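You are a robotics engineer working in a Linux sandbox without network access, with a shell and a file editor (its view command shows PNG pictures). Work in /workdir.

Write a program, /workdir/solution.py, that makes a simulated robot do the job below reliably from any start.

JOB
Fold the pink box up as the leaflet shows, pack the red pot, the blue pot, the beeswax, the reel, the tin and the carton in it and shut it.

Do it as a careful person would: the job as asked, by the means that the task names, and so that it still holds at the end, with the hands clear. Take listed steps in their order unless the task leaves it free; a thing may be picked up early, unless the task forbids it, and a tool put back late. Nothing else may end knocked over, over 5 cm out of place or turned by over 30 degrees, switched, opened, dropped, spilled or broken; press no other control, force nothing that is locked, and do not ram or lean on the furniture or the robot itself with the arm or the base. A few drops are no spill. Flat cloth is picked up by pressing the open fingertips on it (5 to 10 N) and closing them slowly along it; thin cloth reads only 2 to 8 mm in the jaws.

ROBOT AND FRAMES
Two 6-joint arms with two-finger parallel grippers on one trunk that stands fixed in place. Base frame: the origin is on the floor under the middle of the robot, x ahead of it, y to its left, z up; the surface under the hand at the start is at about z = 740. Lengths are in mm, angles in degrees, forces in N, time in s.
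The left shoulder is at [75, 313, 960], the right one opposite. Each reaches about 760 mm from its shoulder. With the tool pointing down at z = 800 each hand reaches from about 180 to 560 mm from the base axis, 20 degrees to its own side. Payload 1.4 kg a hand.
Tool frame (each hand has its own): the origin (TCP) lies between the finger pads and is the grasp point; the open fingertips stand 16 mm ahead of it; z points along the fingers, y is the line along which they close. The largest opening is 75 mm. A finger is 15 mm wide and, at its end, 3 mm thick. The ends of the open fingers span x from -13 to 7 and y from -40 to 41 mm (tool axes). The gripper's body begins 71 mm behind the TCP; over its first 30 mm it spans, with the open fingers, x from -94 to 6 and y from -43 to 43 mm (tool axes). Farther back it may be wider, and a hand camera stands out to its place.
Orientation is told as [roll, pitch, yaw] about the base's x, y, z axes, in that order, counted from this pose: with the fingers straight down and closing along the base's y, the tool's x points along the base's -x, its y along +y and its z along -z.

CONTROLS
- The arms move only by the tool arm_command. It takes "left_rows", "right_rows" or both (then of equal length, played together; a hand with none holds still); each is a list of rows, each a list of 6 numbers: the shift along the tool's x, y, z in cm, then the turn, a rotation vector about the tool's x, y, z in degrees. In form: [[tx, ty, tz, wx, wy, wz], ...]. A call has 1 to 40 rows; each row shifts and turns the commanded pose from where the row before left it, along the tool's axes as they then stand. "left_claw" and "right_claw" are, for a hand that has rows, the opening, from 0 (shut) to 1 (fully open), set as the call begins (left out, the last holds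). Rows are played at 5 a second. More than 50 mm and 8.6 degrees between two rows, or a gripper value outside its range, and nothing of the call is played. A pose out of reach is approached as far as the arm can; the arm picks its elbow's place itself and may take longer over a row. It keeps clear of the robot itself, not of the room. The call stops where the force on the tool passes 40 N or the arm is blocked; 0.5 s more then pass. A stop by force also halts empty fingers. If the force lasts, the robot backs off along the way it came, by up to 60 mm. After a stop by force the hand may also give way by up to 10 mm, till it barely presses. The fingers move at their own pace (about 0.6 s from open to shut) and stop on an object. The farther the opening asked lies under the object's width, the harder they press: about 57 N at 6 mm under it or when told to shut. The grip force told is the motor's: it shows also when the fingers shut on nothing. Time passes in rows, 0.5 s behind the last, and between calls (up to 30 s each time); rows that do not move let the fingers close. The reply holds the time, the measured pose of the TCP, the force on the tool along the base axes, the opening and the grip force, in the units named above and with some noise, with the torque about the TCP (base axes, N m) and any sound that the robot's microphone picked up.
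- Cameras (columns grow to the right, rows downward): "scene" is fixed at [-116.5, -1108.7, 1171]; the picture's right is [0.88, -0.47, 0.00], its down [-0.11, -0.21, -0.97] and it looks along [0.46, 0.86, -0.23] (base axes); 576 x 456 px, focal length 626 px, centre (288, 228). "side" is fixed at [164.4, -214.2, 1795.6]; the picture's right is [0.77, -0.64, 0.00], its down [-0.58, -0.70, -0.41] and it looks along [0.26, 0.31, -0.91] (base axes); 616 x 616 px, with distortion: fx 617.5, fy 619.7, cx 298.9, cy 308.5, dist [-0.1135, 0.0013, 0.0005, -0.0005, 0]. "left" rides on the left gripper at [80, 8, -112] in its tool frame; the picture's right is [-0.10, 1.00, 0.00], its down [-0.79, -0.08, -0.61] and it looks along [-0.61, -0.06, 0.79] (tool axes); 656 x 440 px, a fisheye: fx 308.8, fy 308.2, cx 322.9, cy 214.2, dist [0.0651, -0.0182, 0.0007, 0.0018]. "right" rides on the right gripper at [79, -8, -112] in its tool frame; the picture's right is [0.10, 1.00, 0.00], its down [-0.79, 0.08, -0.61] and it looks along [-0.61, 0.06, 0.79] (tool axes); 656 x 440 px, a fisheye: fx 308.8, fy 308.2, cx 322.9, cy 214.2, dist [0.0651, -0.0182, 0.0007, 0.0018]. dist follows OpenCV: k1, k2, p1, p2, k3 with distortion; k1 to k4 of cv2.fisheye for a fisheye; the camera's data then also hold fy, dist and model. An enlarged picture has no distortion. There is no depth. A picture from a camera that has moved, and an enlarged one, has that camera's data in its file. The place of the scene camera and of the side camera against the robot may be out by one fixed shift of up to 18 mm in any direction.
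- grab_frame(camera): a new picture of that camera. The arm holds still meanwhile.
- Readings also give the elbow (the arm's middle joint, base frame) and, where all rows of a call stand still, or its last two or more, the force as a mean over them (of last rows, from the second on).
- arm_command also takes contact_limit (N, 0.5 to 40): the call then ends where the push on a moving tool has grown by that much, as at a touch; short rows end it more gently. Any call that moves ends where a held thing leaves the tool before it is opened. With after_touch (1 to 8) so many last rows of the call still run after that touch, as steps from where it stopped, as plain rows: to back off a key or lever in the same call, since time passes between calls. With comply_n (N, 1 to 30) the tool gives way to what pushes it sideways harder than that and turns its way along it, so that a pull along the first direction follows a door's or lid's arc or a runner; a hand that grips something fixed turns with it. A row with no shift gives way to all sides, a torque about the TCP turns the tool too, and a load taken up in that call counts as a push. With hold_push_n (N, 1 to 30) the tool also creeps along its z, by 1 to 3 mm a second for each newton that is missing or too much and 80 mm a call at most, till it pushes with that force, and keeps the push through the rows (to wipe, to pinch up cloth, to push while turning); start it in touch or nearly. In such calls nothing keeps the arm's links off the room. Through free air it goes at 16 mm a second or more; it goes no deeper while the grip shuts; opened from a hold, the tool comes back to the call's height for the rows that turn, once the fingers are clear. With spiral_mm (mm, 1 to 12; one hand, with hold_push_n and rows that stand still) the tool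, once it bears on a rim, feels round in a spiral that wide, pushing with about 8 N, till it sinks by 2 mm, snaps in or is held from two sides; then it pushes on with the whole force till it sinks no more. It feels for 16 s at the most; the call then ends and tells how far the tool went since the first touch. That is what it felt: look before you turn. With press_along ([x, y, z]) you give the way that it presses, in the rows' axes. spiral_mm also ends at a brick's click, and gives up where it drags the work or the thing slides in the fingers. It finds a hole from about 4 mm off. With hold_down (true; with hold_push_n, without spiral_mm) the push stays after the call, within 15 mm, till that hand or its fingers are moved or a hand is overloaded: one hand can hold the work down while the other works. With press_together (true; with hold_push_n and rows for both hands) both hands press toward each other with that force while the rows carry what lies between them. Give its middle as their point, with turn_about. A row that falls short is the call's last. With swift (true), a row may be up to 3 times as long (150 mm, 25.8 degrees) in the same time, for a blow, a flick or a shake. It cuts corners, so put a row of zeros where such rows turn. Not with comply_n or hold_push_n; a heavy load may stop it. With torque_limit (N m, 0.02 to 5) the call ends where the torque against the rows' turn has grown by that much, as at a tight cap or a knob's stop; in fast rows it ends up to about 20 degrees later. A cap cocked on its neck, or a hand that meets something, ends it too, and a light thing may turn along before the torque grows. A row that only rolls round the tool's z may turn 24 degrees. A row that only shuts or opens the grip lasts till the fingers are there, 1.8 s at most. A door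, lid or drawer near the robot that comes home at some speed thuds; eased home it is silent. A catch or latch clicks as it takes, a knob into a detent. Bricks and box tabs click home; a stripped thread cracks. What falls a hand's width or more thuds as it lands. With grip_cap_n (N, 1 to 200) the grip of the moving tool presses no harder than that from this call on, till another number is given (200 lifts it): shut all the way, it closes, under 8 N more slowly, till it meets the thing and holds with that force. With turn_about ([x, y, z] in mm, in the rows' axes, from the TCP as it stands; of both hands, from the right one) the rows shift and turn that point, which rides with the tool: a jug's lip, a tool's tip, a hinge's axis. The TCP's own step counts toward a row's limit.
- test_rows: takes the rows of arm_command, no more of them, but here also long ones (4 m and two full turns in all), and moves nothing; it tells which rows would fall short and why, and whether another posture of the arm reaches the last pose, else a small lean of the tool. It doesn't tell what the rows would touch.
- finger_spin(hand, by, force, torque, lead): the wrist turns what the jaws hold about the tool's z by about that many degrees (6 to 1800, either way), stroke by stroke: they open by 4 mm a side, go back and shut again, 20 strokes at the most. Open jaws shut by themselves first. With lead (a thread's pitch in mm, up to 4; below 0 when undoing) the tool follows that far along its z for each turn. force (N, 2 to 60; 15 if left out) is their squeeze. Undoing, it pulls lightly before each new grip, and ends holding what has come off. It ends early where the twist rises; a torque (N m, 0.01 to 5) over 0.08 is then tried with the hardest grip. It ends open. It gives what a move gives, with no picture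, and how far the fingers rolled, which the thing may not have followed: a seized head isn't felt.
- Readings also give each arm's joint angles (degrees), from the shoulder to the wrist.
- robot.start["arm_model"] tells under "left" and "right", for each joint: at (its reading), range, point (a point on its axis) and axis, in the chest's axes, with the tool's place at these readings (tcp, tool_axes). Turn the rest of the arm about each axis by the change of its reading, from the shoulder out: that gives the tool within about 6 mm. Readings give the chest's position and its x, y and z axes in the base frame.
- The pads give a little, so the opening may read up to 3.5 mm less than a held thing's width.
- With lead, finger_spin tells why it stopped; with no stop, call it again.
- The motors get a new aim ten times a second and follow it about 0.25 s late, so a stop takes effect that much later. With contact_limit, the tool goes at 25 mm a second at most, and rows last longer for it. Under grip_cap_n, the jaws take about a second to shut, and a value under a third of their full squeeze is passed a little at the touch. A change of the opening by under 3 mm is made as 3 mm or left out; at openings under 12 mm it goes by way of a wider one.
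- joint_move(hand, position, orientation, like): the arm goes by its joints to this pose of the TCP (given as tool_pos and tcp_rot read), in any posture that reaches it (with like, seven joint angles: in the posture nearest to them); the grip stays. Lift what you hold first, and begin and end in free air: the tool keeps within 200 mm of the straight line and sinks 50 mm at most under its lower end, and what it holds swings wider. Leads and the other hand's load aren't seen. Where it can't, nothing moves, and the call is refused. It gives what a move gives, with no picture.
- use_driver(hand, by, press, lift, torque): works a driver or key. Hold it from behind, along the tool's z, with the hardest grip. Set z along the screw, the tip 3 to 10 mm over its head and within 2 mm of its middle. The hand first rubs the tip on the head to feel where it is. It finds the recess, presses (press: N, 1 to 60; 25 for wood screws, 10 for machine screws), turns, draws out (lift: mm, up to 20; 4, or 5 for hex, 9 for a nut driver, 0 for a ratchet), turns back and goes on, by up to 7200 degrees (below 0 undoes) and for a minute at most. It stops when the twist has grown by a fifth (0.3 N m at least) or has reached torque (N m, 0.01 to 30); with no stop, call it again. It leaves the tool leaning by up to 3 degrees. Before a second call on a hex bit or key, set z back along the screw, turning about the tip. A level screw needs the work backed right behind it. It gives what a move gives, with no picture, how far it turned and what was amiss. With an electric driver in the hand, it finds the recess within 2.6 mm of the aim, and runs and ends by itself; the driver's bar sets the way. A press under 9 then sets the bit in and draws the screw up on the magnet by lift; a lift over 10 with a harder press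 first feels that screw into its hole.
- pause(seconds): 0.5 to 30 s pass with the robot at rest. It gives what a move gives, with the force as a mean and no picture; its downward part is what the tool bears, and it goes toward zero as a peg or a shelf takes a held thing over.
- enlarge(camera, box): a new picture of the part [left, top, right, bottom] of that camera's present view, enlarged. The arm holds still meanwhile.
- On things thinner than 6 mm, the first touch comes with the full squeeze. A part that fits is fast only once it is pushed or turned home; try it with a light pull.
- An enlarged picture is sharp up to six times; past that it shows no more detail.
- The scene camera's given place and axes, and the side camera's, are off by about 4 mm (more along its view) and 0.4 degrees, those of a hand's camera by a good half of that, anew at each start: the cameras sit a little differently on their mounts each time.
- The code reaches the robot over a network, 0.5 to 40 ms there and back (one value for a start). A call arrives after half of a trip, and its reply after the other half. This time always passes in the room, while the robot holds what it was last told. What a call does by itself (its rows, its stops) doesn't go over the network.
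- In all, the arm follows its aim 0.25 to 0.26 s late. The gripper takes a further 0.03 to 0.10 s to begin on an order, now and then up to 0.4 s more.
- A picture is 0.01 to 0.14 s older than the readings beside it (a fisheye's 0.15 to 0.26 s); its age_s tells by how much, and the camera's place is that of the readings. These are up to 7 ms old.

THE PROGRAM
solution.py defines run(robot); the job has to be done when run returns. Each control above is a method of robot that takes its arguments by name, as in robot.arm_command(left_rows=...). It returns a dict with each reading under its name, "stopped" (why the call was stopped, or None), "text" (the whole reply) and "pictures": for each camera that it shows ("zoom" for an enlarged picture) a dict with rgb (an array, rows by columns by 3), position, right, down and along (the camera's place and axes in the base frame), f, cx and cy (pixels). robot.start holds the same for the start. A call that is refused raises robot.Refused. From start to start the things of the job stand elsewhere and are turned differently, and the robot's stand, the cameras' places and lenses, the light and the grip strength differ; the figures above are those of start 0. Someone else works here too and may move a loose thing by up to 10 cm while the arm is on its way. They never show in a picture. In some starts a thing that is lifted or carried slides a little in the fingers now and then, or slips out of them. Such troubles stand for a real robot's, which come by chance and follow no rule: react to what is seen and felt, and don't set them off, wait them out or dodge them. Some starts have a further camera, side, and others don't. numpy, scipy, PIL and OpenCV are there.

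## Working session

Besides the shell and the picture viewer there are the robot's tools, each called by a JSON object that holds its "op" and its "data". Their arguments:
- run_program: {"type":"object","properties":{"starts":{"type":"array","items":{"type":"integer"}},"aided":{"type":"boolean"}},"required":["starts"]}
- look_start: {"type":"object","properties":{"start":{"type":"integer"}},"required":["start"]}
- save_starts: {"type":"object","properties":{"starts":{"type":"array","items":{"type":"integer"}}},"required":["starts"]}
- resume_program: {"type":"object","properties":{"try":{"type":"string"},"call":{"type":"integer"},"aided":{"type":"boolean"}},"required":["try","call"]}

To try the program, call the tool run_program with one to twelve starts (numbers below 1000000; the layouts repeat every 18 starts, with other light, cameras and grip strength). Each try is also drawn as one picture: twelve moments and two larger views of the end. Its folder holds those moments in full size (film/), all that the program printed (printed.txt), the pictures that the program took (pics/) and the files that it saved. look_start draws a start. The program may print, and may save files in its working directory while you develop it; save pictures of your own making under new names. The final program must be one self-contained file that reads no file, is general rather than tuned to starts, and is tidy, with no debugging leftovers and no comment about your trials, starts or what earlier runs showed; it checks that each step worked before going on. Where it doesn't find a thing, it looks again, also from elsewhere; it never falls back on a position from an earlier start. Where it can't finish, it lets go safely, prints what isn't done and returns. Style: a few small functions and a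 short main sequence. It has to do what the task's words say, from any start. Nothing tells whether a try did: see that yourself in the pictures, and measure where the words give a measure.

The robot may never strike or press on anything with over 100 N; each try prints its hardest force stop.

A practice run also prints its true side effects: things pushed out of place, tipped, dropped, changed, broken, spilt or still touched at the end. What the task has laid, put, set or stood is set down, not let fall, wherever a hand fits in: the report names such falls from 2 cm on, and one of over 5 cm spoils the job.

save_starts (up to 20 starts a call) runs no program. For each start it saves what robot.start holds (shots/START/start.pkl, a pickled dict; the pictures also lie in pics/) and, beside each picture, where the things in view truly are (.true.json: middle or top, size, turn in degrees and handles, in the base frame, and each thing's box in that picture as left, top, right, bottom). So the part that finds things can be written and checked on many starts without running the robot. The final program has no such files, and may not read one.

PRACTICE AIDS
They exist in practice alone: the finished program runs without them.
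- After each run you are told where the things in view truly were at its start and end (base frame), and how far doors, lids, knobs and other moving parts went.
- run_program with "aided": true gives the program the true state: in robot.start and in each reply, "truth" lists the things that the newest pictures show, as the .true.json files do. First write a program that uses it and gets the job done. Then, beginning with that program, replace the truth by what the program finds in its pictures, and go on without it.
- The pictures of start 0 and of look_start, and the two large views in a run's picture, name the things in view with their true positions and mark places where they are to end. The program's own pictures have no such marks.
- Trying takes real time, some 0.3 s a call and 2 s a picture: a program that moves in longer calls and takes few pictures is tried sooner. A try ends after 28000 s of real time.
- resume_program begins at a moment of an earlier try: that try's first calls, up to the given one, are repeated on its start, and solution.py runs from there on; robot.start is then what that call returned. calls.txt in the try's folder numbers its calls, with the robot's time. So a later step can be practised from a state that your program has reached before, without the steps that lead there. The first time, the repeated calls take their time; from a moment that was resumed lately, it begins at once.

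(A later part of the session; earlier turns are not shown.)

```bash
cd /workdir && ls && wc -l dev/*.py && cat mk.sh && cat dev/b_arm.py
```

```text
__pycache__
dev
dev_bak_073
dev_bak_079
dev_bak_080
dev_bak_087
dev_bak_088
dev_bak_091
dev_bak_092
dev_bak_096
dev_bak_097
dev_bak_118
dev_bak_128
edit1.py
ev.py
ev2.py
final_A.py
final_B.py
final_C.py
km.py
lastopen.py
lg.sh
mk.sh
mkfinal.py
mkset.py
mm.py
mont.py
ov.py
pics
runs
shots
sm.py
solution.py
start0
summ.py
t10.py
t11.py
t4.py
t6.py
t7.py
t8.py
t8b.py
t9.py
tk.py
w1.py
w2.py
w3.py
w4.py
x2.py
x3.py
x4.py
x5.py
x6.py
xp
   129 dev/a_base.py
   251 dev/b_arm.py
    79 dev/base.py
    31 dev/bot0.py
    31 dev/c2_find.py
    56 dev/c3_cal.py
   120 dev/c4_goods.py
    82 dev/c5_fit.py
   167 dev/c_box.py
    37 dev/cal1.py
    34 dev/cam.py
    13 dev/d2_look.py
   101 dev/d_dev.py
    48 dev/dry.py
    23 dev/e1.py
    24 dev/e2.py
    39 dev/e3.py
    60 dev/e4.py
    31 dev/e5.py
    81 dev/e6.py
     3 dev/e7.py
    33 dev/e8.py
   410 dev/f_sk.py
   298 dev/f_sk_old.py
   330 dev/f_sk_v2.py
    70 dev/fit0.py
   231 dev/g_lid.py
   258 dev/g_lid_air.py
   274 dev/h_pack.py
    41 dev/off.py
    81 dev/z_main.py
    30 dev/zz_final.py
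  3496 total
#!/bin/bash
# mk.sh [upto] [run checkpoint]
cd /workdir/dev; cat a_base.py b_arm.py c_box.py c2_find.py c5_fit.py d_dev.py c3_cal.py c4_goods.py d2_look.py f_sk.py g_lid.py h_pack.py z_main.py > ../solution.py
if [ -n "$2" ]; then F="('$2', '$3')"; else F=None; fi
printf "\n\nUPTO, FROM = '${1:-done}', $F\n" >> ../solution.py
[ -n "$4" ] && cat "$4" >> ../solution.py
python3 -m py_compile ../solution.py
cp ../solution.py /tmp/devsol.py


# The arms

REAL = [0, 1, 3, 4, 5, 6]  # the joints that move, of the seven that are read
LAG = np.array([0.15, 0.85, 0.55, 0.4, 0.42, 0.4])  # how far friction keeps each joint behind its command
STIFF = np.array([70, 70, 70, 11, 11, 10.0])  # N m per radian
ELBOW_LEAST = 16  # just short of a stretched arm
NO_PUSH = np.zeros(6)
PALE = np.array([1.06, 1, 0.91])  # the table's colour in a balanced picture


class Arm:
    """One arm: its chain of joints, its calibration and the command it follows."""

    def __init__(self, start, name):
        m, chest = start['arm_model'][name], np.array(start['chest position'])
        self.name = name
        self.q0 = np.array(m['at'])[REAL]
        self.lo, self.hi = np.array(m['range'])[REAL].T
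        self.lo[2] = ELBOW_LEAST
        self.points = np.array(m['point'])[REAL] + chest
        self.axes = np.array([unit(a) for a in np.array(m['axis'])[REAL]])
        self.T0 = pose(np.array(m['tcp']) + chest, Rot.from_matrix(np.array(m['tool_axes']).T).as_matrix())
        self.offset, self.seat = np.zeros(6), np.eye(4)
        self.side = 1 if name == 'left' else -1
        self.mount = self.told_mount = inv(read_pose(start, name)) @ cam_pose(start['pictures'][name])
        self.read(start)
        self.resync()

    def chain(self, q):
        """The tool's pose as the robot reads it, and a point on each joint and its axis."""
        T, pts, axs = np.eye(4), np.empty((6, 3)), np.empty((6, 3))
        for i, d in enumerate(q - self.q0):
            pts[i], axs[i] = apply(T, self.points[i]), T[:3, :3] @ self.axes[i]
            T = T @ about(self.points[i], self.axes[i] * d)
        return T @ self.T0, pts, axs

    def solve(self, T, q, margin=0.0):
        q = np.array(q, float)
        for _ in range(30):
            F, pts, axs = self.chain(q)
            e = np.r_[T[:3, 3] - F[:3, 3], 200 * cv2.Rodrigues(T[:3, :3] @ F[:3, :3].T)[0].ravel()]
            if np.linalg.norm(e) < 0.05:
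                break
            J = np.vstack([np.cross(axs, F[:3, 3] - pts).T, 200 * axs.T])
            d = np.degrees(J.T @ np.linalg.solve(J @ J.T + 20 * np.eye(6), e))
            q = np.clip(q + d / max(1, np.abs(d).max() / 25), self.lo + margin, self.hi - margin)
        return q, np.linalg.norm(e)

    def sag(self, q):
        """How far the hand's weight bends the wrist beyond its readings."""
        T, pts, axs = self.chain(q)
        lever = np.cross(apply(T, [-35, 0, -100]) - pts, [0, 0, -1])
        return (lever * axs).sum(1) * np.array([0, 0, 0, 0.006, 0.007, 0])

    def true(self, q):
        return self.seat @ self.chain(q + self.offset + self.sag(q))[0]

    def eye(self, q=None):
        return self.true(self.q if q is None else q) @ self.mount

    def joints(self, T, seed, margin=3.0):
        q, err = self.solve(inv(self.seat) @ T, seed + self.offset, margin)
        return q - self.offset - self.sag(q), err

    def posture(self, T, margin=3.0):
        """Joint angles for a pose, however far off it is, or None."""
        out = T[:2, 3] - self.points[0][:2]
        for roll in (0, 75, -75):
            q, err = self.joints(T, np.array([np.degrees(np.arctan2(out[1], out[0])), 45, 85, 50, 90, roll]), margin)
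            if err < 1:
                return q

    def eased(self, T):
        """The pose, leaned about the fingertips toward the arm's foot by as little as brings it within reach."""
        tip = apply(T, TIP * UP)
        for lean in range(0, 13, 2):
            leaned = about(tip, lean * unit(np.cross(UP, self.points[0] - tip))) @ T
            if self.posture(leaned) is not None:
                if lean: print('   eased', self.name, lean, T[:3, 3].round())
                return leaned
        raise Failed(f'the {self.name} hand does not reach {T[:3, 3].round()}')

    def read(self, r):
        self.q = self.solve(read_pose(r, self.name), np.array(r[self.name + '_joint angles'])[REAL], -5)[0]
        self.force = np.array(r.get(self.name + '_mean force', r[self.name + '_wrist_force']))
        self.opening = r[self.name + '_opening']

    def resync(self):
        """After a stop, go on from where the arm stands."""
        self.aim, self.lead, self.push, self.adrift = self.q.copy(), np.zeros(6), NO_PUSH, True

    def give(self, q):
        """Degrees that the joints give per newton at the fingertips."""
        T, pts, axs = self.chain(q)
        return np.degrees(np.hstack([np.cross(axs, apply(T, [0, 0, TIP]) - pts), axs]) / 1000 / STIFF[:, None])

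    def command(self, aim, lead, push):
        return self.chain(aim + lead + self.give(aim) @ push)[0]

    def bearable(self, q, push):
        """The push, lessened so that the command stays near enough to the tool not to count as blocked."""
        far = gap(self.command(q, 0, push), self.chain(q)[0])[0] if push.any() else 0
        return push * min(1, 86 / (far + 1e-6))

    @property
    def load(self):
        """The force that the fingertips exert, from how far the joints are held back."""
        G, w = self.give(self.q), 1 / (LAG + 0.2)
        return np.linalg.lstsq(G[:, :3] * w[:, None], (self.aim + G @ self.push - self.q) * w, rcond=None)[0]

    @property
    def now(self):
        return self.true(self.q)

    @property
    def goal(self):
        return self.true(self.aim)

    def rows(self, path):
        """Rows that lead through the joint path, ahead of it by the joints' friction."""
        rows, states, aim, lead = [], [], self.aim, self.lead
        last = self.command(aim, lead, self.push)
        for q, push in path:
            lead = np.clip(lead + 3 * (q - aim), -LAG, LAG)
            aim, T = q, self.command(q, lead, push)
            D, last = inv(last) @ T, T
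            rows.append([float(x) for x in np.r_[D[:3, 3] / 10, vec(D[:3, :3])]])
            states.append((aim, lead, push))
        return rows, states


class Bot:
    """The robot, and what is known of the box and the things."""

    def __init__(self, robot):
        self.robot, self.reply, self.clicks = robot, robot.start, 0
        self.arms, self.casts = {h: Arm(robot.start, h) for h in HANDS}, {h: [] for h in HANDS}
        self.hands, self.held, self.carrier = HANDS, None, None
        self.box, self.angles = None, dict.fromkeys([*NAMES, 'roll'], 0.0)
        self.front = self.back = self.home = self.spots = self.room = None
        self.goods, self.shots = goods(), []

    def take(self, reply):
        self.reply = reply
        self.clicks += reply.get('heard', '').count('click')
        for a in self.arms.values():
            a.read(reply)

    def plan(self, ways, step, turn):
        """Joint paths of equal length that lead the hands straight from waypoint to waypoint."""
        paths = {h: [(self.arms[h].aim, self.arms[h].push)] for h in ways}
        for i in range(max(map(len, ways.values()))):
            legs, n = {}, 1
            for h, way in ways.items():
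                w, (q, push) = way[min(i, len(way) - 1)], paths[h][-1]
                B, end = w if isinstance(w, tuple) else (w, NO_PUSH)
                B = B if self.arms[h].joints(B, q)[1] < 3 else self.arms[h].eased(B)
                legs[h] = self.arms[h].true(q), B, push, np.r_[end, NO_PUSH][:6]
                d, a = gap(*legs[h][:2])
                n = max(n, int(np.ceil(max(d / step, a / turn, np.linalg.norm(end[:3] - push[:3]) / 1.5) - 0.05)))
            for h, (A, B, push, end) in legs.items():
                for t in np.arange(1, n + 1) / n:
                    q, err = self.arms[h].joints(blend(A, B, t), paths[h][-1][0])
                    paths[h].append((q, self.arms[h].bearable(q, push + t * (end - push))))
                if err > 3:
                    raise Failed(f'the {h} hand does not reach {B[:3, 3].round()}')
        return {h: p[1:] for h, p in paths.items()}

    def split(self, paths):
        """The joint paths, with more steps where one would be too long for a row."""
        while True:
            rows = np.array([self.arms[h].rows(p)[0] for h, p in paths.items()])
            parts = np.ceil((np.linalg.norm(rows.reshape(len(rows), -1, 2, 3), axis=3) / [4.9, 8.4]).max((0, 2)) + 1e-6).astype(int)
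            if parts.max() == 1:
                return paths
            paths = {h: [(a[0] + (b[0] - a[0]) * t, a[1] + (b[1] - a[1]) * t)
                         for a, b, n in zip([(self.arms[h].aim, self.arms[h].push)] + p, p, parts) for t in np.arange(1, n + 1) / n]
                     for h, p in paths.items()}

    def play(self, paths, hold=0, **options):
        """Play joint paths; False if force or reach stopped them.

        A stop slackens both arms, so a hand that holds the box then presses anew.
        """
        paths = {h: p + p[-1:] * hold for h, p in paths.items()}
        while all(paths.values()):
            paths = self.split(paths)
            made = {h: self.arms[h].rows(p[:40]) for h, p in paths.items()}
            r = self.robot.arm_command(**{h + '_rows': rows for h, (rows, _) in made.items()}, **options)
            self.take(r)
            stop, short = r['stopped'] or '', [k for k in r if 'out of reach' in k]
            for h, arm in self.arms.items():
                if stop or any(k.startswith(h) for k in short):
                    arm.resync()
                elif h in made:
                    arm.aim, arm.lead, arm.push = made[h][1][-1]
            if stop or short: print('   stop:', stop[:70], [(k, r[k]) for k in short])
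            if stop and self.held and self.held[0] not in paths:
                self.go(**{self.held[0]: (self.arms[self.held[0]].now, self.held[1])})
            slip = re.search(r'row (\d+).*left the tool', stop)
            if (stop or short) and not slip:
                return False
            paths = {h: p[int(slip[1]) if slip else 40:] for h, p in paths.items()}
        return True

    def go(self, step=36, turn=6, **kw):
        """Along waypoints, given as left= and right=."""
        ways = {h: kw.pop(h) for h in HANDS if h in kw}
        ways = {h: w if isinstance(w, list) else [w] for h, w in ways.items()}
        return self.play(self.plan(ways, step, turn), **kw)

    def swing(self, **kw):
        """Through free air, by the joints."""
        ends = {h: self.arms[h].posture(self.arms[h].eased(kw.pop(h))) for h in HANDS if h in kw}
        n = 1
        while True:
            paths = {h: list(np.linspace(self.arms[h].aim, q, n + 1)) for h, q in ends.items()}
            poses = [[self.arms[h].chain(q)[0] for q in p] for h, p in paths.items()]
            worst = max(max(d / 36, a / 6) for p in poses for d, a in map(gap, p, p[1:]))
            if worst <= 1:
                return self.play({h: [(q, NO_PUSH) for q in p[1:]] for h, p in paths.items()}, **kw)
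            n = max(n + 1, int(n * worst))

    def anchor(self, h):
        """In free air, make the robot's own command the one that is known here, if the two have come apart."""
        arm = self.arms[h]
        far, askew = gap(arm.now, arm.goal)
        if far > 5 or askew > 1.2: print(f'   anchor {h} {far:.1f} {askew:.1f} {arm.adrift}')  # dev
        if arm.adrift or far > 6 or askew > 1.4:
            T = arm.chain(arm.aim)[0]
            turn = Rot.from_matrix(T[:3, :3] @ DOWN).as_euler('xyz', degrees=True)
            try:
                self.take(self.robot.joint_move(hand=h, position=T[:3, 3].tolist(), orientation=turn.tolist()))
            except self.robot.Refused:
                return
            arm.lead, arm.push, arm.adrift = np.zeros(6), NO_PUSH, False

    def picture(self, h):
        self.take(self.robot.pause(seconds=0.5))
        self.last = self.robot.grab_frame(camera=h)
        return self.balanced(h, self.last['pictures'][h])

    def balanced(self, h, pic):
        """The picture without its camera's colour cast, which shows on the pale table and walls."""
        pale = pic['rgb'][::4, ::4].reshape(-1, 3) + 1.0
        pale = pale[(pale.mean(1) > 90) & (pale.max(1) < 250) & ~pink(pale)]
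        if len(pale) > 1500:
            self.casts[h].append(np.median(pale / pale[:, 1:2], 0))
        return {**pic, 'rgb': np.uint8(np.clip(pic['rgb'] * PALE / np.median(self.casts[h] or [PALE], 0), 0, 255))}
```

```bash
cd /workdir && cat dev/h_pack.py
```

```text
# Moving the things

LEANS = (25, 32, 39, 46)  # of a hand that takes a thing; more lean reaches further
CARRY, SLIDE = 74.0, 12.0  # the height of a carried thing, and how far short of its place in the box it comes down
# Points on the robot's own mounting plate, and on the blank's outline.
PLATE = np.array(list(product((100.0, 130, 160, 190), range(-420, 421, 20), (845, 865, 885))))
OUTLINE = np.array([(*(a + t * (np.array(b) - a)), CARD / 2, i) for i, (_, _, _, outline, _) in enumerate(PANELS.values())
                    for a, b in zip(np.array(outline), outline[1:] + outline[:1]) for t in np.linspace(0, 1, 2 + int(np.linalg.norm(b - a) / 8))])


def outline(bot, box=None):
    return apply(bot.box if box is None else box, place(stack(bot.angles), OUTLINE[:, :3], OUTLINE[:, 3].astype(int)))


def distance(P, Q):
    return np.linalg.norm(np.atleast_2d(P)[:, None, :2] - Q[:, :2], axis=2).min(1)


def in_box(bot, spots):
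    """The u and v of spots on the table."""
    return apply(inv(bot.box), np.c_[np.atleast_2d(spots), np.zeros(len(np.atleast_2d(spots)))])[:, :2].T


def boxed(bot, good):
    return np.abs(in_box(bot, good.spot)).max() < 72


def obstacles(bot, good):
    points = np.vstack([PLATE, outline(bot)] + [g.hull() for g in bot.goods if g is not good])
    return points[points[:, 2] > TABLE + 8]


def clearance(points, T, opening):
    """How far the points stay from the hand's fingers, body and camera."""
    x, y, z = apply(inv(T), points).T
    d = np.minimum(TIP - z, 100)
    hand = np.max([-d, x - 6.5, 0.76 * (-x - 5.5 - 0.85 * d), np.abs(y) - opening / 2 - np.maximum(3 + 0.13 * d, 0.4 * d - 4), -z - 200], 0)
    return min(hand.min(), np.sqrt((x - 86)**2 + (y / 1.3)**2 + (z + 120)**2).min() - 21)


class Clasp:
    """A way to hold a thing: by which hand, where its camera points and how far the hand leans that way."""

    def __init__(self, good, h, toward, lean):
        self.h, self.toward, self.lean = h, toward, lean
        self.width = 2 * good.half[int(abs(cos(toward - good.yaw)) > 0.7)]

    def at(self, spot, lift=0.0, back=0.0, toward=None):
        side = heading(self.toward if toward is None else toward)
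        up = turned(UP, side, self.lean)
        tip = np.array([*spot, TABLE + lift + 10]) + up * (back - (7.5 - 5.5 * sin(self.lean)) / cos(self.lean))
        return tool_at(tip, np.cross(UP, side), up, side)

    def fits(self, bot, points, spot, toward, room):
        """Whether the hand gets to the spot and away from it, clear of the points."""
        poses = [self.at(spot, lift, back, toward) for lift, back in ((0, 0), (CARRY, 0), (0, 45), (CARRY, 35))]
        return (np.linalg.norm(spot - bot.arms[self.h].points[0][:2]) < 535 + 200 * sin(self.lean)
                and all(clearance(points, T, self.width + room) > 3 for T in poses) and all(reaches(bot, self.h, T, 3.5) for T in poses))


def homeward(bot, h, spot):
    return bearing(bot.arms[h].points[0][:2] - spot)


def clasps(bot, good, hands, leans=LEANS, room=20):
    """The ways to take the thing where it lies, the best first."""
    points = obstacles(bot, good)
    for lean in leans:
        for h in sorted(hands, key=lambda h: h != bot.front):
            home = homeward(bot, h, good.spot)
            for toward in sorted(home + np.arange(-75, 76, 15) if good.round else good.yaw + np.arange(0, 360, 90), key=lambda t: -cos(t - home - good.veer)):
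                clasp = Clasp(good, h, toward, lean)
                if clasp.fits(bot, points, good.spot, toward, room):
                    yield clasp
                    if good.round:
                        break


def berth(bot, good):
    """The free place in the box that is nearest to the thing's own."""
    places = good.place + np.mgrid[-70:71:2, -100:101:2].reshape(2, -1).T
    spots = apply(bot.box, np.c_[places, np.zeros(len(places))])[:, :2]
    cost = np.linalg.norm(places - good.place, axis=1) + 20 * np.maximum(np.abs(places - [0, 7]) + good.half - [62, 65], 0).sum(1)
    for g in bot.goods:
        if g is not good and boxed(bot, g):
            cost += 10 * np.maximum(good.half[1] + 5 - g.beyond(spots - SLIDE * bot.box[:2, 1] - g.spot, g.yaw), 0)
    return spots[cost.argmin()]


def into_box(bot, good, room=20):
    """The clasp, spot and heading that take the thing straight to its place in the box, or None."""
    if in_box(bot, good.spot)[1, 0] < 35 or boxed(bot, good):
        for clasp in clasps(bot, good, [bot.front], LEANS[:1], room):
            if clasp.width == 2 * good.half[0]:
                return clasp, berth(bot, good), bearing(-bot.box[:, 1])


def layings(bot, good, barred):
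    """Clasps, free spots and headings by which the thing can be moved, the spots near the front of the box first."""
    points, (u, v) = obstacles(bot, good), in_box(bot, bot.spots)
    free = (bot.room > 36) & ~barred & (distance(bot.spots, np.array([g.spot for g in bot.goods if g is not good])) > 72)
    free &= (distance(bot.spots, points) > 44) & ((np.abs(u) > 80) | (np.abs(v - 120) > 210))
    order = [i for i in np.argsort(np.linalg.norm(bot.spots - apply(bot.home, [0, -135, 0])[:2], axis=1)) if free[i]]
    for clasp in clasps(bot, good, bot.hands):
        for spot in bot.spots[order]:
            for toward in homeward(bot, clasp.h, spot) + np.array([0, 30, -30, 60, -60]):
                if clasp.fits(bot, points, spot, toward, 12):
                    yield clasp, spot, toward


def onto_table(bot, good, barred, handy=False):
    """A way to lay the thing elsewhere, or None; if it is to lie handy, to where it can be packed from."""
    plans, was = [], (good.spot, good.yaw)
    for clasp, spot, toward in islice(layings(bot, good, barred), 400):
        good.spot, good.yaw = spot, good.yaw + toward - clasp.toward
        fine = not handy or into_box(bot, good, 28)
        good.spot, good.yaw = was
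        if fine:
            return clasp, spot, toward
        plans += [(clasp, spot, toward)] * bool(np.linalg.norm(spot - good.spot) > 30)
    return plans[0] if plans else None


def survey(bot, wanted):
    """Look over the table from several places till the wanted things are found, the colourless tin last."""
    views, wanted = [], sorted(wanted, key=lambda g: g.colour is None)
    for shift in (0, 90, -90):
        for stance in SURVEYS:
            stand(bot, stance, shift, left_claw=1, right_claw=1)
            views += [(bot.picture(h), arm.eye()) for h, arm in bot.arms.items()]
            keep(bot, 'survey', 'left', views[-2][0]), keep(bot, 'survey', 'right', views[-1][0])
        while wanted and spot_good(bot, wanted[0], views, (470, 0), 520, 2.5):
            wanted.pop(0)
        if not wanted:
            return views
    raise Failed(f'the {wanted[0].name} is not to be seen')


def sight_good(bot, good, clasp):
    """Look at the thing from over it; True if it lies where it was thought to."""
    h, arm, spot, yaw = clasp.h, bot.arms[clasp.h], good.spot, good.yaw
    park(bot, other(h))
    for lean, lift, back in ((clasp.lean, 90, 35), (6, 75, 35), (clasp.lean, 55, 35), (clasp.lean, 40, 110)):
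        T = Clasp(good, h, clasp.toward, lean).at(spot, lift, back)
        if reaches(bot, h, T, 3.5):
            reach(bot, h, T, 75, hold=1)
            views = [(bot.picture(h), arm.eye())]
            keep(bot, 'item', h, views[0][0], name=good.name)
            if spot_good(bot, good, views, spot, 130, 1.5, CARD * boxed(bot, good)):
                return np.linalg.norm(good.spot - spot) < 12 and (good.round or abs(sin(good.yaw - yaw)) < 0.2)
    survey(bot, [good])
    return False


def ferry(bot, h, T):
    """Waypoints to a pose as the joints lead there, but never lower than both ends."""
    arm = bot.arms[h]
    way = [arm.true(q) for q in np.linspace(arm.aim, arm.posture(arm.eased(T)), 9)]
    level = min(apply(way[i], TIP * UP)[2] for i in (0, -1))
    return [pose(max(0, level - apply(P, TIP * UP)[2]) * UP) @ P for P in way[1:]]


def carry(bot, good, clasp, goal, toward, floor):
    """Set the thing down at goal, or back where it lay if that is blocked; True if it stayed in the fingers."""
    h, arm, origin = clasp.h, bot.arms[clasp.h], (good.spot, clasp.toward, CARD * boxed(bot, good))
    holding = lambda: abs(arm.opening + 1 - clasp.width) < 6 or abs(arm.opening + 1 - good.height) < 3
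    at = lambda z, back=0: clasp.at(spot, level + z, back, way)
    spot, way, level = origin
    move(bot, h, at(10, 45), clasp.width + 20, step=25)
    if move(bot, h, [at(0, 25), at(0)], step=12, hold=1) and gap(arm.now, at(0))[0] < 8:
        move(bot, h, at(0), 0, hold=5, grip_cap_n=25)
        bot.carrier = h
    report(bot, f'took {good.name} {h} {clasp.toward:.0f} {clasp.lean}', bot.box, [h])
    via = [clasp.at(apply(bot.box, [0, -10, 0])[:2], CARRY, 0, toward)] * bool(floor)
    for place in ((goal, toward, floor), origin):
        up = at(CARRY - level)
        spot, way, level = place
        short = pose(-SLIDE * bot.box[:3, 1] * bool(level))
        for leg, step in (([up], 20), (via, 25), ([short @ at(CARRY - level)], 25), ([short @ at(12), short @ at(3), at(0)], 8)):
            if holding() and leg:
                move(bot, h, ferry(bot, h, leg[0]) if step > 20 else leg, step=step, hold=1)
                good.spot = apply(arm.now @ inv(clasp.at((0, 0), level)), TABLE * UP)[:2]
        if not holding() or gap(arm.now, at(0))[0] < 15:
            break
    done, bot.carrier = holding(), None
    report(bot, f'down {done}', bot.box, [h])
    move(bot, h, arm.goal, max(arm.opening, clasp.width) + 9, hold=2, grip_cap_n=200)
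    move(bot, h, [at(CARRY, back) for back in (0, 35)] if done else pose([0, 0, max(0, TABLE + 90 - arm.goal[2, 3])]) @ arm.goal, step=20)
    good.yaw += way - clasp.toward
    return done


def draw_in(bot, good):
    """Hook a finger over a thing that can't be taken where it lies, and draw it toward the nearer arm."""
    far, h = min((np.linalg.norm(good.spot - bot.arms[h].points[0][:2]), h) for h in bot.hands)
    clasp, home = Clasp(good, h, homeward(bot, h, good.spot), LEANS[-1]), heading(homeward(bot, h, good.spot))
    up, side = turned(UP, home, np.interp(far, (520, 680), (25, 62))), np.cross(home, UP) * bot.arms[h].side

    def at(s, z, f=0):
        return tool_at(np.array([*good.spot, TABLE + good.height + z]) + (s - good.half[0]) * home, np.cross(up, side), up, side), f * (0.5 * home * (s > 0) - UP)

    if sight_good(bot, good, clasp):
        move(bot, h, at(40, 45), 0, step=20)
        move(bot, h, [at(-8, 14), at(-8, 0), at(-8, -3, 3), at(2, -3, 3), at(24, -3, 3), at(24, 6), at(55, 45)], step=10)
        report(bot, 'drawn', bot.box, [h])
        good.spot = good.spot + 28 * home[:2]
        sight_good(bot, good, clasp)


def shift(bot, good, plan, floor=0.0):
    """Carry out a plan, unless a close look shows that the thing lies elsewhere."""
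    if plan is None:
        return draw_in(bot, good)
    clasp, goal, toward = plan
    yaw = good.yaw
    if sight_good(bot, good, clasp):
        clasp.toward += 0 if good.round else (good.yaw - yaw + 90) % 180 - 90
        if clasp.fits(bot, obstacles(bot, good), good.spot, clasp.toward, 14) and not carry(bot, good, clasp, goal, toward, floor):
            good.veer = -50 if good.veer > 0 else 50
            sight_good(bot, good, clasp)


def in_the_way(bot, spots, reach):
    """Whether things at these spots would meet the blank as it is slid home, or the hands as they fold it there."""
    u, v = apply(inv(bot.home), np.c_[spots, np.zeros(len(spots))]).T[:2]
    hit = np.any([(np.abs(u) < w + reach) & (v > a - reach) & (v < b + reach) for w, a, b in ((150, -150, 150), (135, 0, 290), (100, -300, 385))], 0)
    gaps = [distance(spots, outline(bot, blend(bot.box, bot.home, t))) for t in np.linspace(0, 1, 13)]
    return hit | (np.min(gaps, 0) < np.minimum(reach + 15, gaps[0] - 3))


def clear_table(bot):
    """Lay the things that are in the way of the folding elsewhere."""
    barred = in_the_way(bot, bot.spots, 30) | (distance(bot.spots, outline(bot)) < 45)
    for _ in range(16):
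        stray = [g for g in bot.goods if in_the_way(bot, g.spot[None], g.half[0])[0]]
        if not stray:
            return
        plans = ((g, onto_table(bot, g, barred)) for g in stray)
        shift(bot, *next((p for p in plans if p[1]), (stray[0], None)))
    raise Failed('the table is not clear for folding')


def gather(bot):
    """Lay the things where the hand at the box's front gets at them once the lid stands."""
    u, v = in_box(bot, bot.spots)
    bot.room[(u * near(bot)[0] < 70) & (np.abs(u) < 125) & (np.abs(v + 15) < 165)] = 99
    for _ in range(20):
        far = [g for g in bot.goods if not into_box(bot, g)]
        if not far:
            return
        plans = ((g, onto_table(bot, g, v > 30, True)) for g in far)
        shift(bot, *next((p for p in plans if p[1]), (far[0], None)))
        park(bot, bot.back)
        look(bot, bot.front, -20, [])
    raise Failed('the things are not within reach of the box')


def pack(bot, good):
    """Put the thing in the box, and look whether it stands there in its place."""
    for attempt in range(8):
        plan = into_box(bot, good)
        if plan:
            shift(bot, good, plan, CARD)
        elif not boxed(bot, good):
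            shift(bot, good, onto_table(bot, good, in_box(bot, bot.spots)[1] > 20, True))
        view = look(bot, bot.front, -20, ['back lid'])
        if boxed(bot, good) and not spot_good(bot, good, [view], good.spot, 60, 1.5, CARD):
            sight_good(bot, good, Clasp(good, bot.front, bearing(-bot.box[:, 1]), LEANS[0]))
        neat = np.linalg.norm(good.spot - berth(bot, good)) < 8 and (good.round or abs(sin(good.yaw - bearing(bot.box[:, 0]))) < 0.25)
        if boxed(bot, good) and (neat or attempt > 2 or not into_box(bot, good)):
            return
    raise Failed(f'the {good.name} is not in the box')
```

```bash
cd /workdir && cat dev/f_sk.py
```

```text
# Moves about the box

def named(kind, s):
    return kind + '+-'[int(s < 0)]


def other(h):
    return HANDS[h == 'left']


def own(bot, h):
    """The box's axis that points to this hand's side."""
    return V if h == bot.back else -V


def near(bot):
    """The box's axis that points to the robot."""
    return -U * np.sign(bot.box[0, 0])


def finger(bot, tip, line, up, camera, half=0.0, force=(0, 0, 0)):
    """A waypoint in the box's frame: the fingertip `half` along the closing line lies at tip and exerts force."""
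    R = bot.box[:3, :3]
    F = R @ np.asarray(force, float)
    return bot.box @ tool_at(tip - line * half, line, up, camera), np.r_[F, np.cross(R @ line * half, F)]


def claw(h, opening):
    return {} if opening is None else {h + '_claw': float(np.clip(opening / 75, 0, 1))}


def move(bot, h, way, opening=None, **options):
    return bot.go(**{h: way}, **claw(h, opening), **options)


def reach(bot, h, way, opening=None, **options):
    """Bring the hand to a waypoint through free air."""
    for _ in range(2):
        there = bot.swing(**{h: way[0] if isinstance(way, tuple) else way}, **claw(h, opening), grip_cap_n=200, **options)
        bot.anchor(h)
        if there:
            return


def reaches(bot, h, T, margin=6):
    return bot.arms[h].posture(T, margin) is not None


def track(bot, h, way, most=5):
    """Follow waypoints against a resistance that is only roughly known, making up for the lag as it shows."""
    arm, more = bot.arms[h], np.zeros(6)
    for T, push in way:
        move(bot, h, (T, push + more), step=8)
        report(bot, f'  track {rnd(bot.box[:3, :3].T @ (push + more)[:3])}', bot.box, [h])
        more[:3] += 0.7 * (arm.load - (push + more)[:3])
        more *= min(1, most / (np.linalg.norm(more) + 1e-6))


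def hold(bot, h, v, lean=30, press=20, u=0, arc=()):
    """Pin the box to the table with the shut fingertips, which come down by way of the arc's points."""
    def at(z, f=0, v=v):
        return finger(bot, np.array([u, v, z]), V, turned(UP, own(bot, h), lean), near(bot), 0, -f * UP)

    above = [at(z, 0, v) for _, v, z in arc] or [at(100)]
    reach(bot, h, above[0], 0)
    move(bot, h, above[1:] + [at(15), at(9), at(5), at(2), at(3, press)], step=20, hold=1)
    bot.held = h, at(3, press)[1]
    report(bot, 'hold', bot.box, [h])


def let_go(bot, h):
    bot.held = None
    move(bot, h, [pose([0, 0, z]) @ bot.arms[h].now for z in (3, 100)], step=25)
    park(bot, h)


def park(bot, h):
    T = pose([270, 400 * bot.arms[h].side, 930], DOWN)
    if gap(bot.arms[h].goal, T)[0] > 10:
        reach(bot, h, T)


def look(bot, h, v, groups, side=None, height=95):
    """Look at the box from over the place v along it, and note its pose and the angles of the creases named."""
    lean, side = (18, own(bot, h)) if side is None else (8, side)
    names = [n for group in groups for n in group.split()]
    for z in (height, height / 2 + 122):
        reach(bot, h, finger(bot, np.array([0, v, z]) + (lean < 10) * 0.4 * (z - 95) * side, np.cross(UP, side), turned(UP, side, lean), side), 75, hold=2)
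        view, eye = View(bot.picture(h)), bot.arms[h].eye()
        keep(bot, 'look', h, view.pic, names=names, groups=groups, hulls=[g.hull(5) for g in bot.goods])
        for hull in [g.hull(5) for g in bot.goods] + ([apply(bot.box, TRAY)] if v > 200 else []):
            view.hide(apply(inv(eye), hull))
        C, angles, wrong = rough_fit(view, inv(bot.box) @ eye, bot.angles, [group.split() for group in groups])
        if wrong < 0.08 + 0.06 * (angles['lid'] > 45):
            C, bot.angles = fine_fit(view, C, angles, names)
            B = eye @ inv(C)
            bot.box = flat_pose(*B[:2, 3], bearing(B[:, 0]))
            told(bot, names, wrong)
            return view.pic, eye
        print('   look failed', keep.n, round(wrong, 3))
    raise Failed('the box does not look as it should')


def drag(bot, goal):
    """Slide the blank under two fingertips, which go further than it has to because they creep on it."""
    start, ways, far = bot.box, {}, {}
    end = pose(blend(start, goal, 1.2)[:3, 3], blend(start, goal, 1.35)[:3, :3])
    for h, v in ((bot.front, -20), (bot.back, 225)):
        spot = np.array([0, v, CARD]) + near(bot) * np.clip(apply(blend(start, goal, 0.4), [0, v, 0])[0] - 345, -40, 40)
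        home = max(((bot.arms[h].points[0] - apply(B, spot)) * [1, 1, 0] for B in (start, end)), key=np.linalg.norm)
        up, side = turned(UP, unit(home), np.clip(np.linalg.norm(home) / 4 - 105, 0, 35)), heading(115 * bot.arms[h].side)
        ways[h] = [tool_at(apply(blend(start, end, t), spot), np.cross(up, side), up, side) for t in np.linspace(0, 1, 4 + int(gap(start, end)[0] / 30))]
        far[h] = gap(ways[h][0], ways[h][-1])[0]
    press = {h: (4 + 6 * far[h] / max(far.values())) * UP for h in HANDS}
    bot.swing(**{h: pose(60 * UP) @ way[0] for h, way in ways.items()}, left_claw=0, right_claw=0)
    bot.go(**{h: [pose(10 * UP) @ way[0], way[0], (way[0], -press[h])] for h, way in ways.items()}, step=12)
    pull = {h: 0.25 * press[h][2] * unit(way[1][:3, 3] - way[0][:3, 3]) for h, way in ways.items()}
    for i in [*range(1, len(ways[h]))] + [-1] * 6:
        bot.go(**{h: (way[i], pull[h] - press[h]) for h, way in ways.items()}, step=12)
        report(bot, f'drag {rnd(pull["left"]*10)} {rnd(pull["right"]*10)}', goal)
        lag = {h: (apply(way[i], TIP * UP) - apply(bot.arms[h].now, TIP * UP)) * [1, 1, 0] for h, way in ways.items()}
        if i < 0 and max(map(np.linalg.norm, lag.values())) < 4:
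            break
        pull = {h: pull[h] + 0.13 * lag[h] for h in HANDS}
        pull = {h: f * min(1, press[h][2] / np.linalg.norm(f)) for h, f in pull.items()}
    bot.go(**{h: [(way[-1], -press[h]), way[-1], pose(80 * UP) @ way[-1]] for h, way in ways.items()})
    bot.box = goal


# Folding

class Crease:
    """The crease of a panel that lies on the table, in the box's frame, and how the hand h works on it."""

    def __init__(self, name, h, point, out, width, camera, roll, tilts=(0, 0)):
        self.name, self.point, self.out, self.width = name, np.array([*point, 0.0]), out, width
        self.h, self.camera, self.roll, self.tilts = h, camera, roll, tilts


def pry(bot, c, press=20):
    """One finger stands inside the crease, the other presses the panel's edge and lifts it."""
    arm, angle = bot.arms[c.h], bot.angles[c.name]
    inside = 7 + angle / 4
    span = inside + c.width * cos(angle)

    def at(w, roll, f=press, lift=0, share=0):
        line, tilt = turned(c.out, UP, roll), np.interp(roll, (20, 48), c.tilts)
        foot = c.point - inside * c.out + (CARD + lift + 4 * sin(tilt)) * UP
        return finger(bot, foot + share * w * line, line, turned(turned(UP, -c.out, roll), c.camera, tilt), c.camera, (share - 0.5) * w, -f * UP)

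    wide = min(75, span + 10)
    reach(bot, c.h, at(wide, 8, 0, 70), wide)
    move(bot, c.h, [at(wide, -3.5, 0, z) for z in (45, 12, 7, 3, 0, -3)] + [at(wide, -3.5, 8, -1, 0.4)], step=15)
    report(bot, 'landed', bot.box, [c.h])
    move(bot, c.h, at(span - 2, -3.5, 8, -1, 0.4), span - 2, hold=1)
    report(bot, 'closed', bot.box, [c.h])
    move(bot, c.h, at(span - 2, -3.5, press, 0, 0.25))
    move(bot, c.h, at(span - 3, -3.5, press, 0, 0.25), 0, hold=3, grip_cap_n=14)
    report(bot, 'pry', bot.box, [c.h])
    for roll in np.arange(1, 4) * c.roll / 3:
        move(bot, c.h, at(arm.opening - 1, roll), turn=2.5)
        report(bot, f'rolled {roll:.0f}', bot.box, [c.h])
        if arm.opening < c.width / 2:
            break
    move(bot, c.h, at(arm.opening, roll / 3, 10), turn=5)
    move(bot, c.h, at(0.5 * (arm.opening + wide), roll / 3, 8), wide, grip_cap_n=200)
    move(bot, c.h, [at(wide, roll / 6, 3), at(wide, 0, 0, 10), at(wide, 2, 0, 45), at(wide, 8, 0, 70)])


def sweep(bot, c, peak, press):
    """Bring a panel that stands off the table up and over with one finger, and press its crease."""
    angle, r = bot.angles[c.name], c.width - 9

    def at(x, z, f=(0, 0)):
        tilt = np.interp(x / c.width, (0.55, 0.85), (0, 4 + 2 * c.out @ near(bot)))
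        line, up = turned(c.out, -UP, tilt), turned(turned(UP, c.out, tilt), c.camera, 10)
        return finger(bot, c.point + x * c.out + z * UP, line, up, c.camera, 37.5, f[0] * c.out + f[1] * UP)

    def on(t, f):
        if t < 90:
            return at(c.width * cos(t) + 1.5 * sin(t), max(3, c.width * sin(t) - 9), (-f, 0))
        return at(r * cos(t) + 1.5 * sin(t), 1.5 + r * sin(t) - 1.5 * cos(t), (-f * sin(t), f * cos(t)))

    x = c.width * cos(angle) + 13
    reach(bot, c.h, at(x, 75), 75)
    move(bot, c.h, [at(x, max(3, c.width * sin(angle) - 12)), on(angle, 0), on(angle, 1)], step=15)
    report(bot, 'at', bot.box, [c.h])
    track(bot, c.h, [on(t, min(1.5 + t / 38, (t - angle) / 8)) for t in (35, 55, 75, 95, 112, 126, 138) if angle + 5 < t <= peak])
    if not press:
        return move(bot, c.h, [on(90, 0), on(70, 0), on(40, 0), at(45, 80)], step=15)
    move(bot, c.h, (on(peak, 0)[0], at(0, 0, (-0.15 * press, -press))[1]), hold=1)
    report(bot, f'f={press}', bot.box, [c.h])
    move(bot, c.h, [on(peak - 10, 3), on(125, 1), on(105, 0), at(6, c.width), at(12, 80)], step=15)


def crease(bot, c, check, goal, peak, press, ajar=12):
    """Pry a panel up till it is ajar, and fold it over till it rests at goal or beyond."""
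    for attempt in range(8):
        if bot.angles[c.name] >= goal - 2 * max(0, attempt - 3):
            return
        if bot.angles[c.name] < ajar:
            pry(bot, c)
        else:
            sweep(bot, c, peak, press)
            peak, press = min(peak + 4, 165), min(press + 4, 24) * (press > 0)
        check()
    raise Failed(f'the {c.name} does not stay folded')


def fold_sides(bot):
    """Stand both side walls up."""
    h = bot.front
    check = lambda: look(bot, h, -90, ['side+ fear+', 'side- fear-'])
    hold(bot, bot.back, 62, u=15 * near(bot)[0])
    check()
    for s in -near(bot)[0] * np.array([1, -1]):
        c = Crease(named('side', s), h, (76.5 * s, -45), s * U, 48, -V, 42, (0, 22) if s == near(bot)[0] else (10, 5))
        crease(bot, c, check, 87, 152, 22)
    let_go(bot, bot.back)


def on_ear(bot, name, spot, up, camera, angle, lift=0):
    """The tool's pose with the fingers on both faces of an ear, given on the flat blank."""
    T = panel_poses({'side+': 92, 'side-': 92, name: angle})[name]
    R = T[:3, :3]
    return bot.box @ tool_at(apply(T, [*spot, CARD / 2]) + lift * R @ up, R[:, 2], R @ up, R @ camera)


def turn_ear(bot, h, kind, s):
    """Take an ear by its faces and turn it in as far as the wrist goes."""
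    name, d = named(kind, s), own(bot, h)
    angle, ways = bot.angles[name], []
    for camera in (d, -d):
        at = lambda t, lift=0, camera=camera: on_ear(bot, name, (s * 107, d[1] * 120), s * U, camera, t, lift)
        span = [t for t in np.linspace(angle, 145, 25) if reaches(bot, h, at(t)) and reaches(bot, h, at(t, 45))]
        if span and span[0] < angle + 32:
            ways.append((span[np.argmax(np.diff(span + [999]) > 12)], span[0], at))
    if not ways:
        raise Failed(f'the {name} is out of reach')
    peak, first, at = max(ways, key=lambda way: way[0])
    rest = 0.6 * (peak - 20)
    askew = lambda lift: pose(at(angle, lift)[:3, 3], at(first)[:3, :3])
    reach(bot, h, askew(45), 30 + (first - angle) / 4)
    move(bot, h, [askew(0), at(first)], step=15)
    move(bot, h, at(first), 0, hold=3)
    report(bot, f'pinched {name} {angle:.0f} {first:.0f} {peak:.0f}', bot.box, [h])
    move(bot, h, [at(t) for a, b in ((first, peak), (peak, rest)) for t in [*np.linspace(a, b, int(abs(b - a) / 6) + 2), b]])
    move(bot, h, at(rest), 24, hold=1)
    move(bot, h, at(rest, 45), step=15)


def set_ear(bot, h, kind, s):
    """Lead an ear on with one finger, then squeeze it against its side wall so that it stays square."""
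    d, wide = own(bot, h), 56
    def at(angle, z=31, f=0):
        along, out = turned(d, -s * U, angle), turned(s * U, d, angle)
        tip = 76.5 * s * U + 78.6 * d + 41 * along + np.interp(angle, (90, 135), (7, 3)) * out + z * UP
        return finger(bot, tip, s * U, turned(UP, d, 25), d, -wide / 2, -f * out)
    angle = bot.angles[named(kind, s)]
    reach(bot, h, at(angle - 22, 85), wide)
    move(bot, h, [at(angle - 22), at(angle)] + [at(t, f=1.2) for t in range(90, 136, 15)], step=12, hold=1)
    report(bot, 'led', bot.box, [h])
    move(bot, h, at(135), 0, hold=5)
    report(bot, 'squeezed', bot.box, [h])
    move(bot, h, at(135), wide, hold=2)
    move(bot, h, [at(t) for t in (120, 105, 90, 75)] + [at(75, 85)], step=15)


def fold_ears(bot, h, kind):
    """Turn in both ears at this hand's end of the box."""
    d, ears = own(bot, h)[1], [kind + '+', kind + '-']
    park(bot, h)
    hold(bot, other(h), -d * 112)
    for _ in range(6):
        look(bot, h, d * 75, ['side+', 'side-', *ears])
        if min(bot.angles[n] for n in ears) >= 84:
            park(bot, h)
            let_go(bot, other(h))
            return
        for s, name in zip((1, -1), ears):
            if bot.angles[name] < 84:
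                (turn_ear if bot.angles[name] < 55 else set_ear)(bot, h, kind, s)
    raise Failed('the ears do not stay turned in')


def raise_front(bot, h, camera):
    """Slide the lower finger under the front, as far as it gapes, and stand the front wall up."""
    def at(x, z, f=(0, 0), lean=50):
        return finger(bot, np.array([0, -81.5 - x, z]), turned(V, UP, lean), turned(UP, -V, lean), camera, -37.5, [0, f[0], f[1]])
    gape = bot.angles['front'] + bot.angles['roll']
    deep = np.interp(gape, (13, 38), (90, 58))
    under = [at(112, 1, (0, -5)), at(101, 1, (2, -5)), at(90, 1, (2, -4))] if gape < 15 else [at(deep, 4, (1, 0))]
    reach(bot, h, at(116, 60, lean=45), 75)
    move(bot, h, [at(114, 6)] + under, step=10, hold=1)
    report(bot, 'edge', bot.box, [h])
    for r, angle, f, lean in ((deep - 2, 17, (1, 1), 50), (0.5 * deep + 24, 30, (1, 1), 50), (49, 49, (1.5, 1.5), 45), (41, 76, (3, 1), 45)):
        move(bot, h, at(r * cos(angle), r * sin(angle), f, lean), step=8)
        report(bot, 'front', bot.box, [h])
    move(bot, h, [at(35, 45, lean=45), at(125, 60, lean=45)], step=12)
    report(bot, 'front rest', bot.box, [h])


def roll_front(bot, h, camera):
    """With one finger behind the front wall, press the inner wall down with the other."""
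    def at(a, b, f=(0, 0)):
        A, B = (np.array([0, -81.5 + p[0], p[1]]) for p in (a, b))
        line = unit(A - B)
        return finger(bot, (A + B) / 2, line, np.cross(U, line), camera, 0, [0, *f]), np.linalg.norm(A - B)

    def on(front, total, r=35):
        T = panel_poses({'front': front, 'roll': total})['inner']
        return apply(T, [0, -135.5 - r, 0])[1:] + [81.5, 0]

    front, total = bot.angles['front'], bot.angles['roll']
    pair = lambda a, f=(0, 0): at(a, a - [39, 39], f)[0]
    wall = lambda a: np.array([-1.5 - 20 * cos(a), 20])
    limp = total > 45  # creases that were bent before don't keep the front wall upright
    if total < 80:
        first = on(front, total)
        reach(bot, h, pair(first + [-45, 20]), 55)
        move(bot, h, [pair(first - [30, 0]), pair(first)], step=15)
        steps = ((65, total + 8, (0.5, 0)), (83, total + 18, (1.5, -0.5)), (83, 45, (1, -2)), (80, 70, (0, -4)))
        move(bot, h, [pair(on(a, t), f) for a, t, f in steps[:2 if limp else 4]], step=8)
        report(bot, 'up', bot.box, [h])
    else:
        (T, _), w = at(on(front, total, 37) + [6, 8], wall(front) - [8, 0])
        reach(bot, h, T @ pose(-70 * UP), w)
        move(bot, h, T, step=15)
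    if limp:
        move(bot, h, *at(on(88, max(total, 90), 37) + [4, 6], wall(88), (7, 0)), step=8, hold=1)
        report(bot, 'upright', bot.box, [h])
    for a, t in ((82, 90), (82, 105), (84, 120), (86, 135), (88, 150)):
        if t > min(total, 140):
            way, w = at(on(a, t, 37), wall(a), (6, -6) if limp else (-1.5, -5))
            move(bot, h, way, w, turn=4, hold=1)
            report(bot, f'roll {t} w={w:.0f}', bot.box, [h])
    move(bot, h, at((20, 16), (-1.5, 16), (0, -2))[0], 21, hold=1)
    report(bot, 'low', bot.box, [h])


def lock_front(bot, h, camera, clicks):
    """Squeeze the two walls together, and stroke the inner one down with a light grip till its tabs click home."""
    at = lambda z, f=0, v=-78.5: finger(bot, np.array([0, v, z]), V, UP, camera, 0, -f * UP)
    high = at(30, -1, -77.5)
    for cap in (7, 9, 6, 12):
        for _ in range(3):
            move(bot, h, high, 19, grip_cap_n=200)
            move(bot, h, high, 0, hold=3)
            report(bot, 'squeeze', bot.box, [h])
            move(bot, h, high, 0, hold=3, grip_cap_n=cap - 3)
            report(bot, 'eased', bot.box, [h])
            if bot.reply[h + '_grip_force'] < 20:
                break
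        move(bot, h, [at(27, 8), at(12, 2 * cap + 2)], 0, step=4, hold=2, grip_cap_n=cap)
        report(bot, 'stroke', bot.box, [h])
        move(bot, h, at(14))
        if bot.clicks >= clicks:
            break
    move(bot, h, at(14, 0, -74), 30, hold=2, grip_cap_n=200)
    report(bot, 'open', bot.box, [h])
    move(bot, h, at(75, 0, -74), step=15)


def press_top(bot, h, front=90):
    """Lead the front wall upright by its top, and bear on the top till its crease gives or the tabs are home."""
    def at(angle, z, f=(0, 0), lean=0):
        along, inward = turned(UP, -V, 90 - angle), turned(V, UP, 90 - angle)
        up = turned(UP, -V, min(45, 90 - angle + lean))
        return finger(bot, -81.5 * V + z * along + (6.5 - lean / 14) * inward, U, up, -V, 0, f[0] * inward - f[1] * along)
    lead = [at(front, 52, (2, 3)), at(0.5 * front + 45, 52, (6, 5), 20), at(90, 52, (6, 7), 20)] if front < 85 else []
    reach(bot, h, at(front, 80), 60)
    move(bot, h, [at(front, 60), at(front, 55)] + lead, step=10, hold=1)
    report(bot, 'led', bot.box, [h])
    if apply(inv(bot.box) @ bot.arms[h].now, TIP * UP)[1] > -84:
        move(bot, h, [at(90, z, (2 * bool(lead), f)) for z, f in ((50, 9), (48, 23))], hold=2)
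        report(bot, 'seated', bot.box, [h])
    move(bot, h, [at(90, 53), at(90, 90)])


def fold_front(bot):
    """Stand the front wall up, roll it over the ears and lock its tabs in the slots."""
    h, clicks, roll, raised = bot.front, bot.clicks + 2, 29, False
    check = lambda: look(bot, h, -120, ['front roll'], near(bot))
    hold(bot, bot.back, 34, 20, u=16 * near(bot)[0])
    for _ in range(12):
        check()
        front, total = bot.angles['front'], bot.angles['front'] + bot.angles['roll']
        if front > 80 and (bot.clicks >= clicks or total > 260):
            bot.angles['roll'] = 180.0
            park(bot, h)
            let_go(bot, bot.back)
            return
        if front > 30:
            checkpoint(bot, 'raised')
            if bot.angles['roll'] > 70:
                press_top(bot, h, front)
                check()
            roll_front(bot, h, near(bot))
            lock_front(bot, h, near(bot), clicks)
            if bot.clicks > clicks - 2:
                press_top(bot, h)
        elif total > 25 or total > 6 and not raised:
            raise_front(bot, h, near(bot))
            raised = True
        else:
            pry(bot, Crease('roll', h, (0, -129.5), -V, 53.2, near(bot), roll), 18)
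            roll, raised = min(roll + 3, 35), False
    raise Failed('the front wall is not locked')
```

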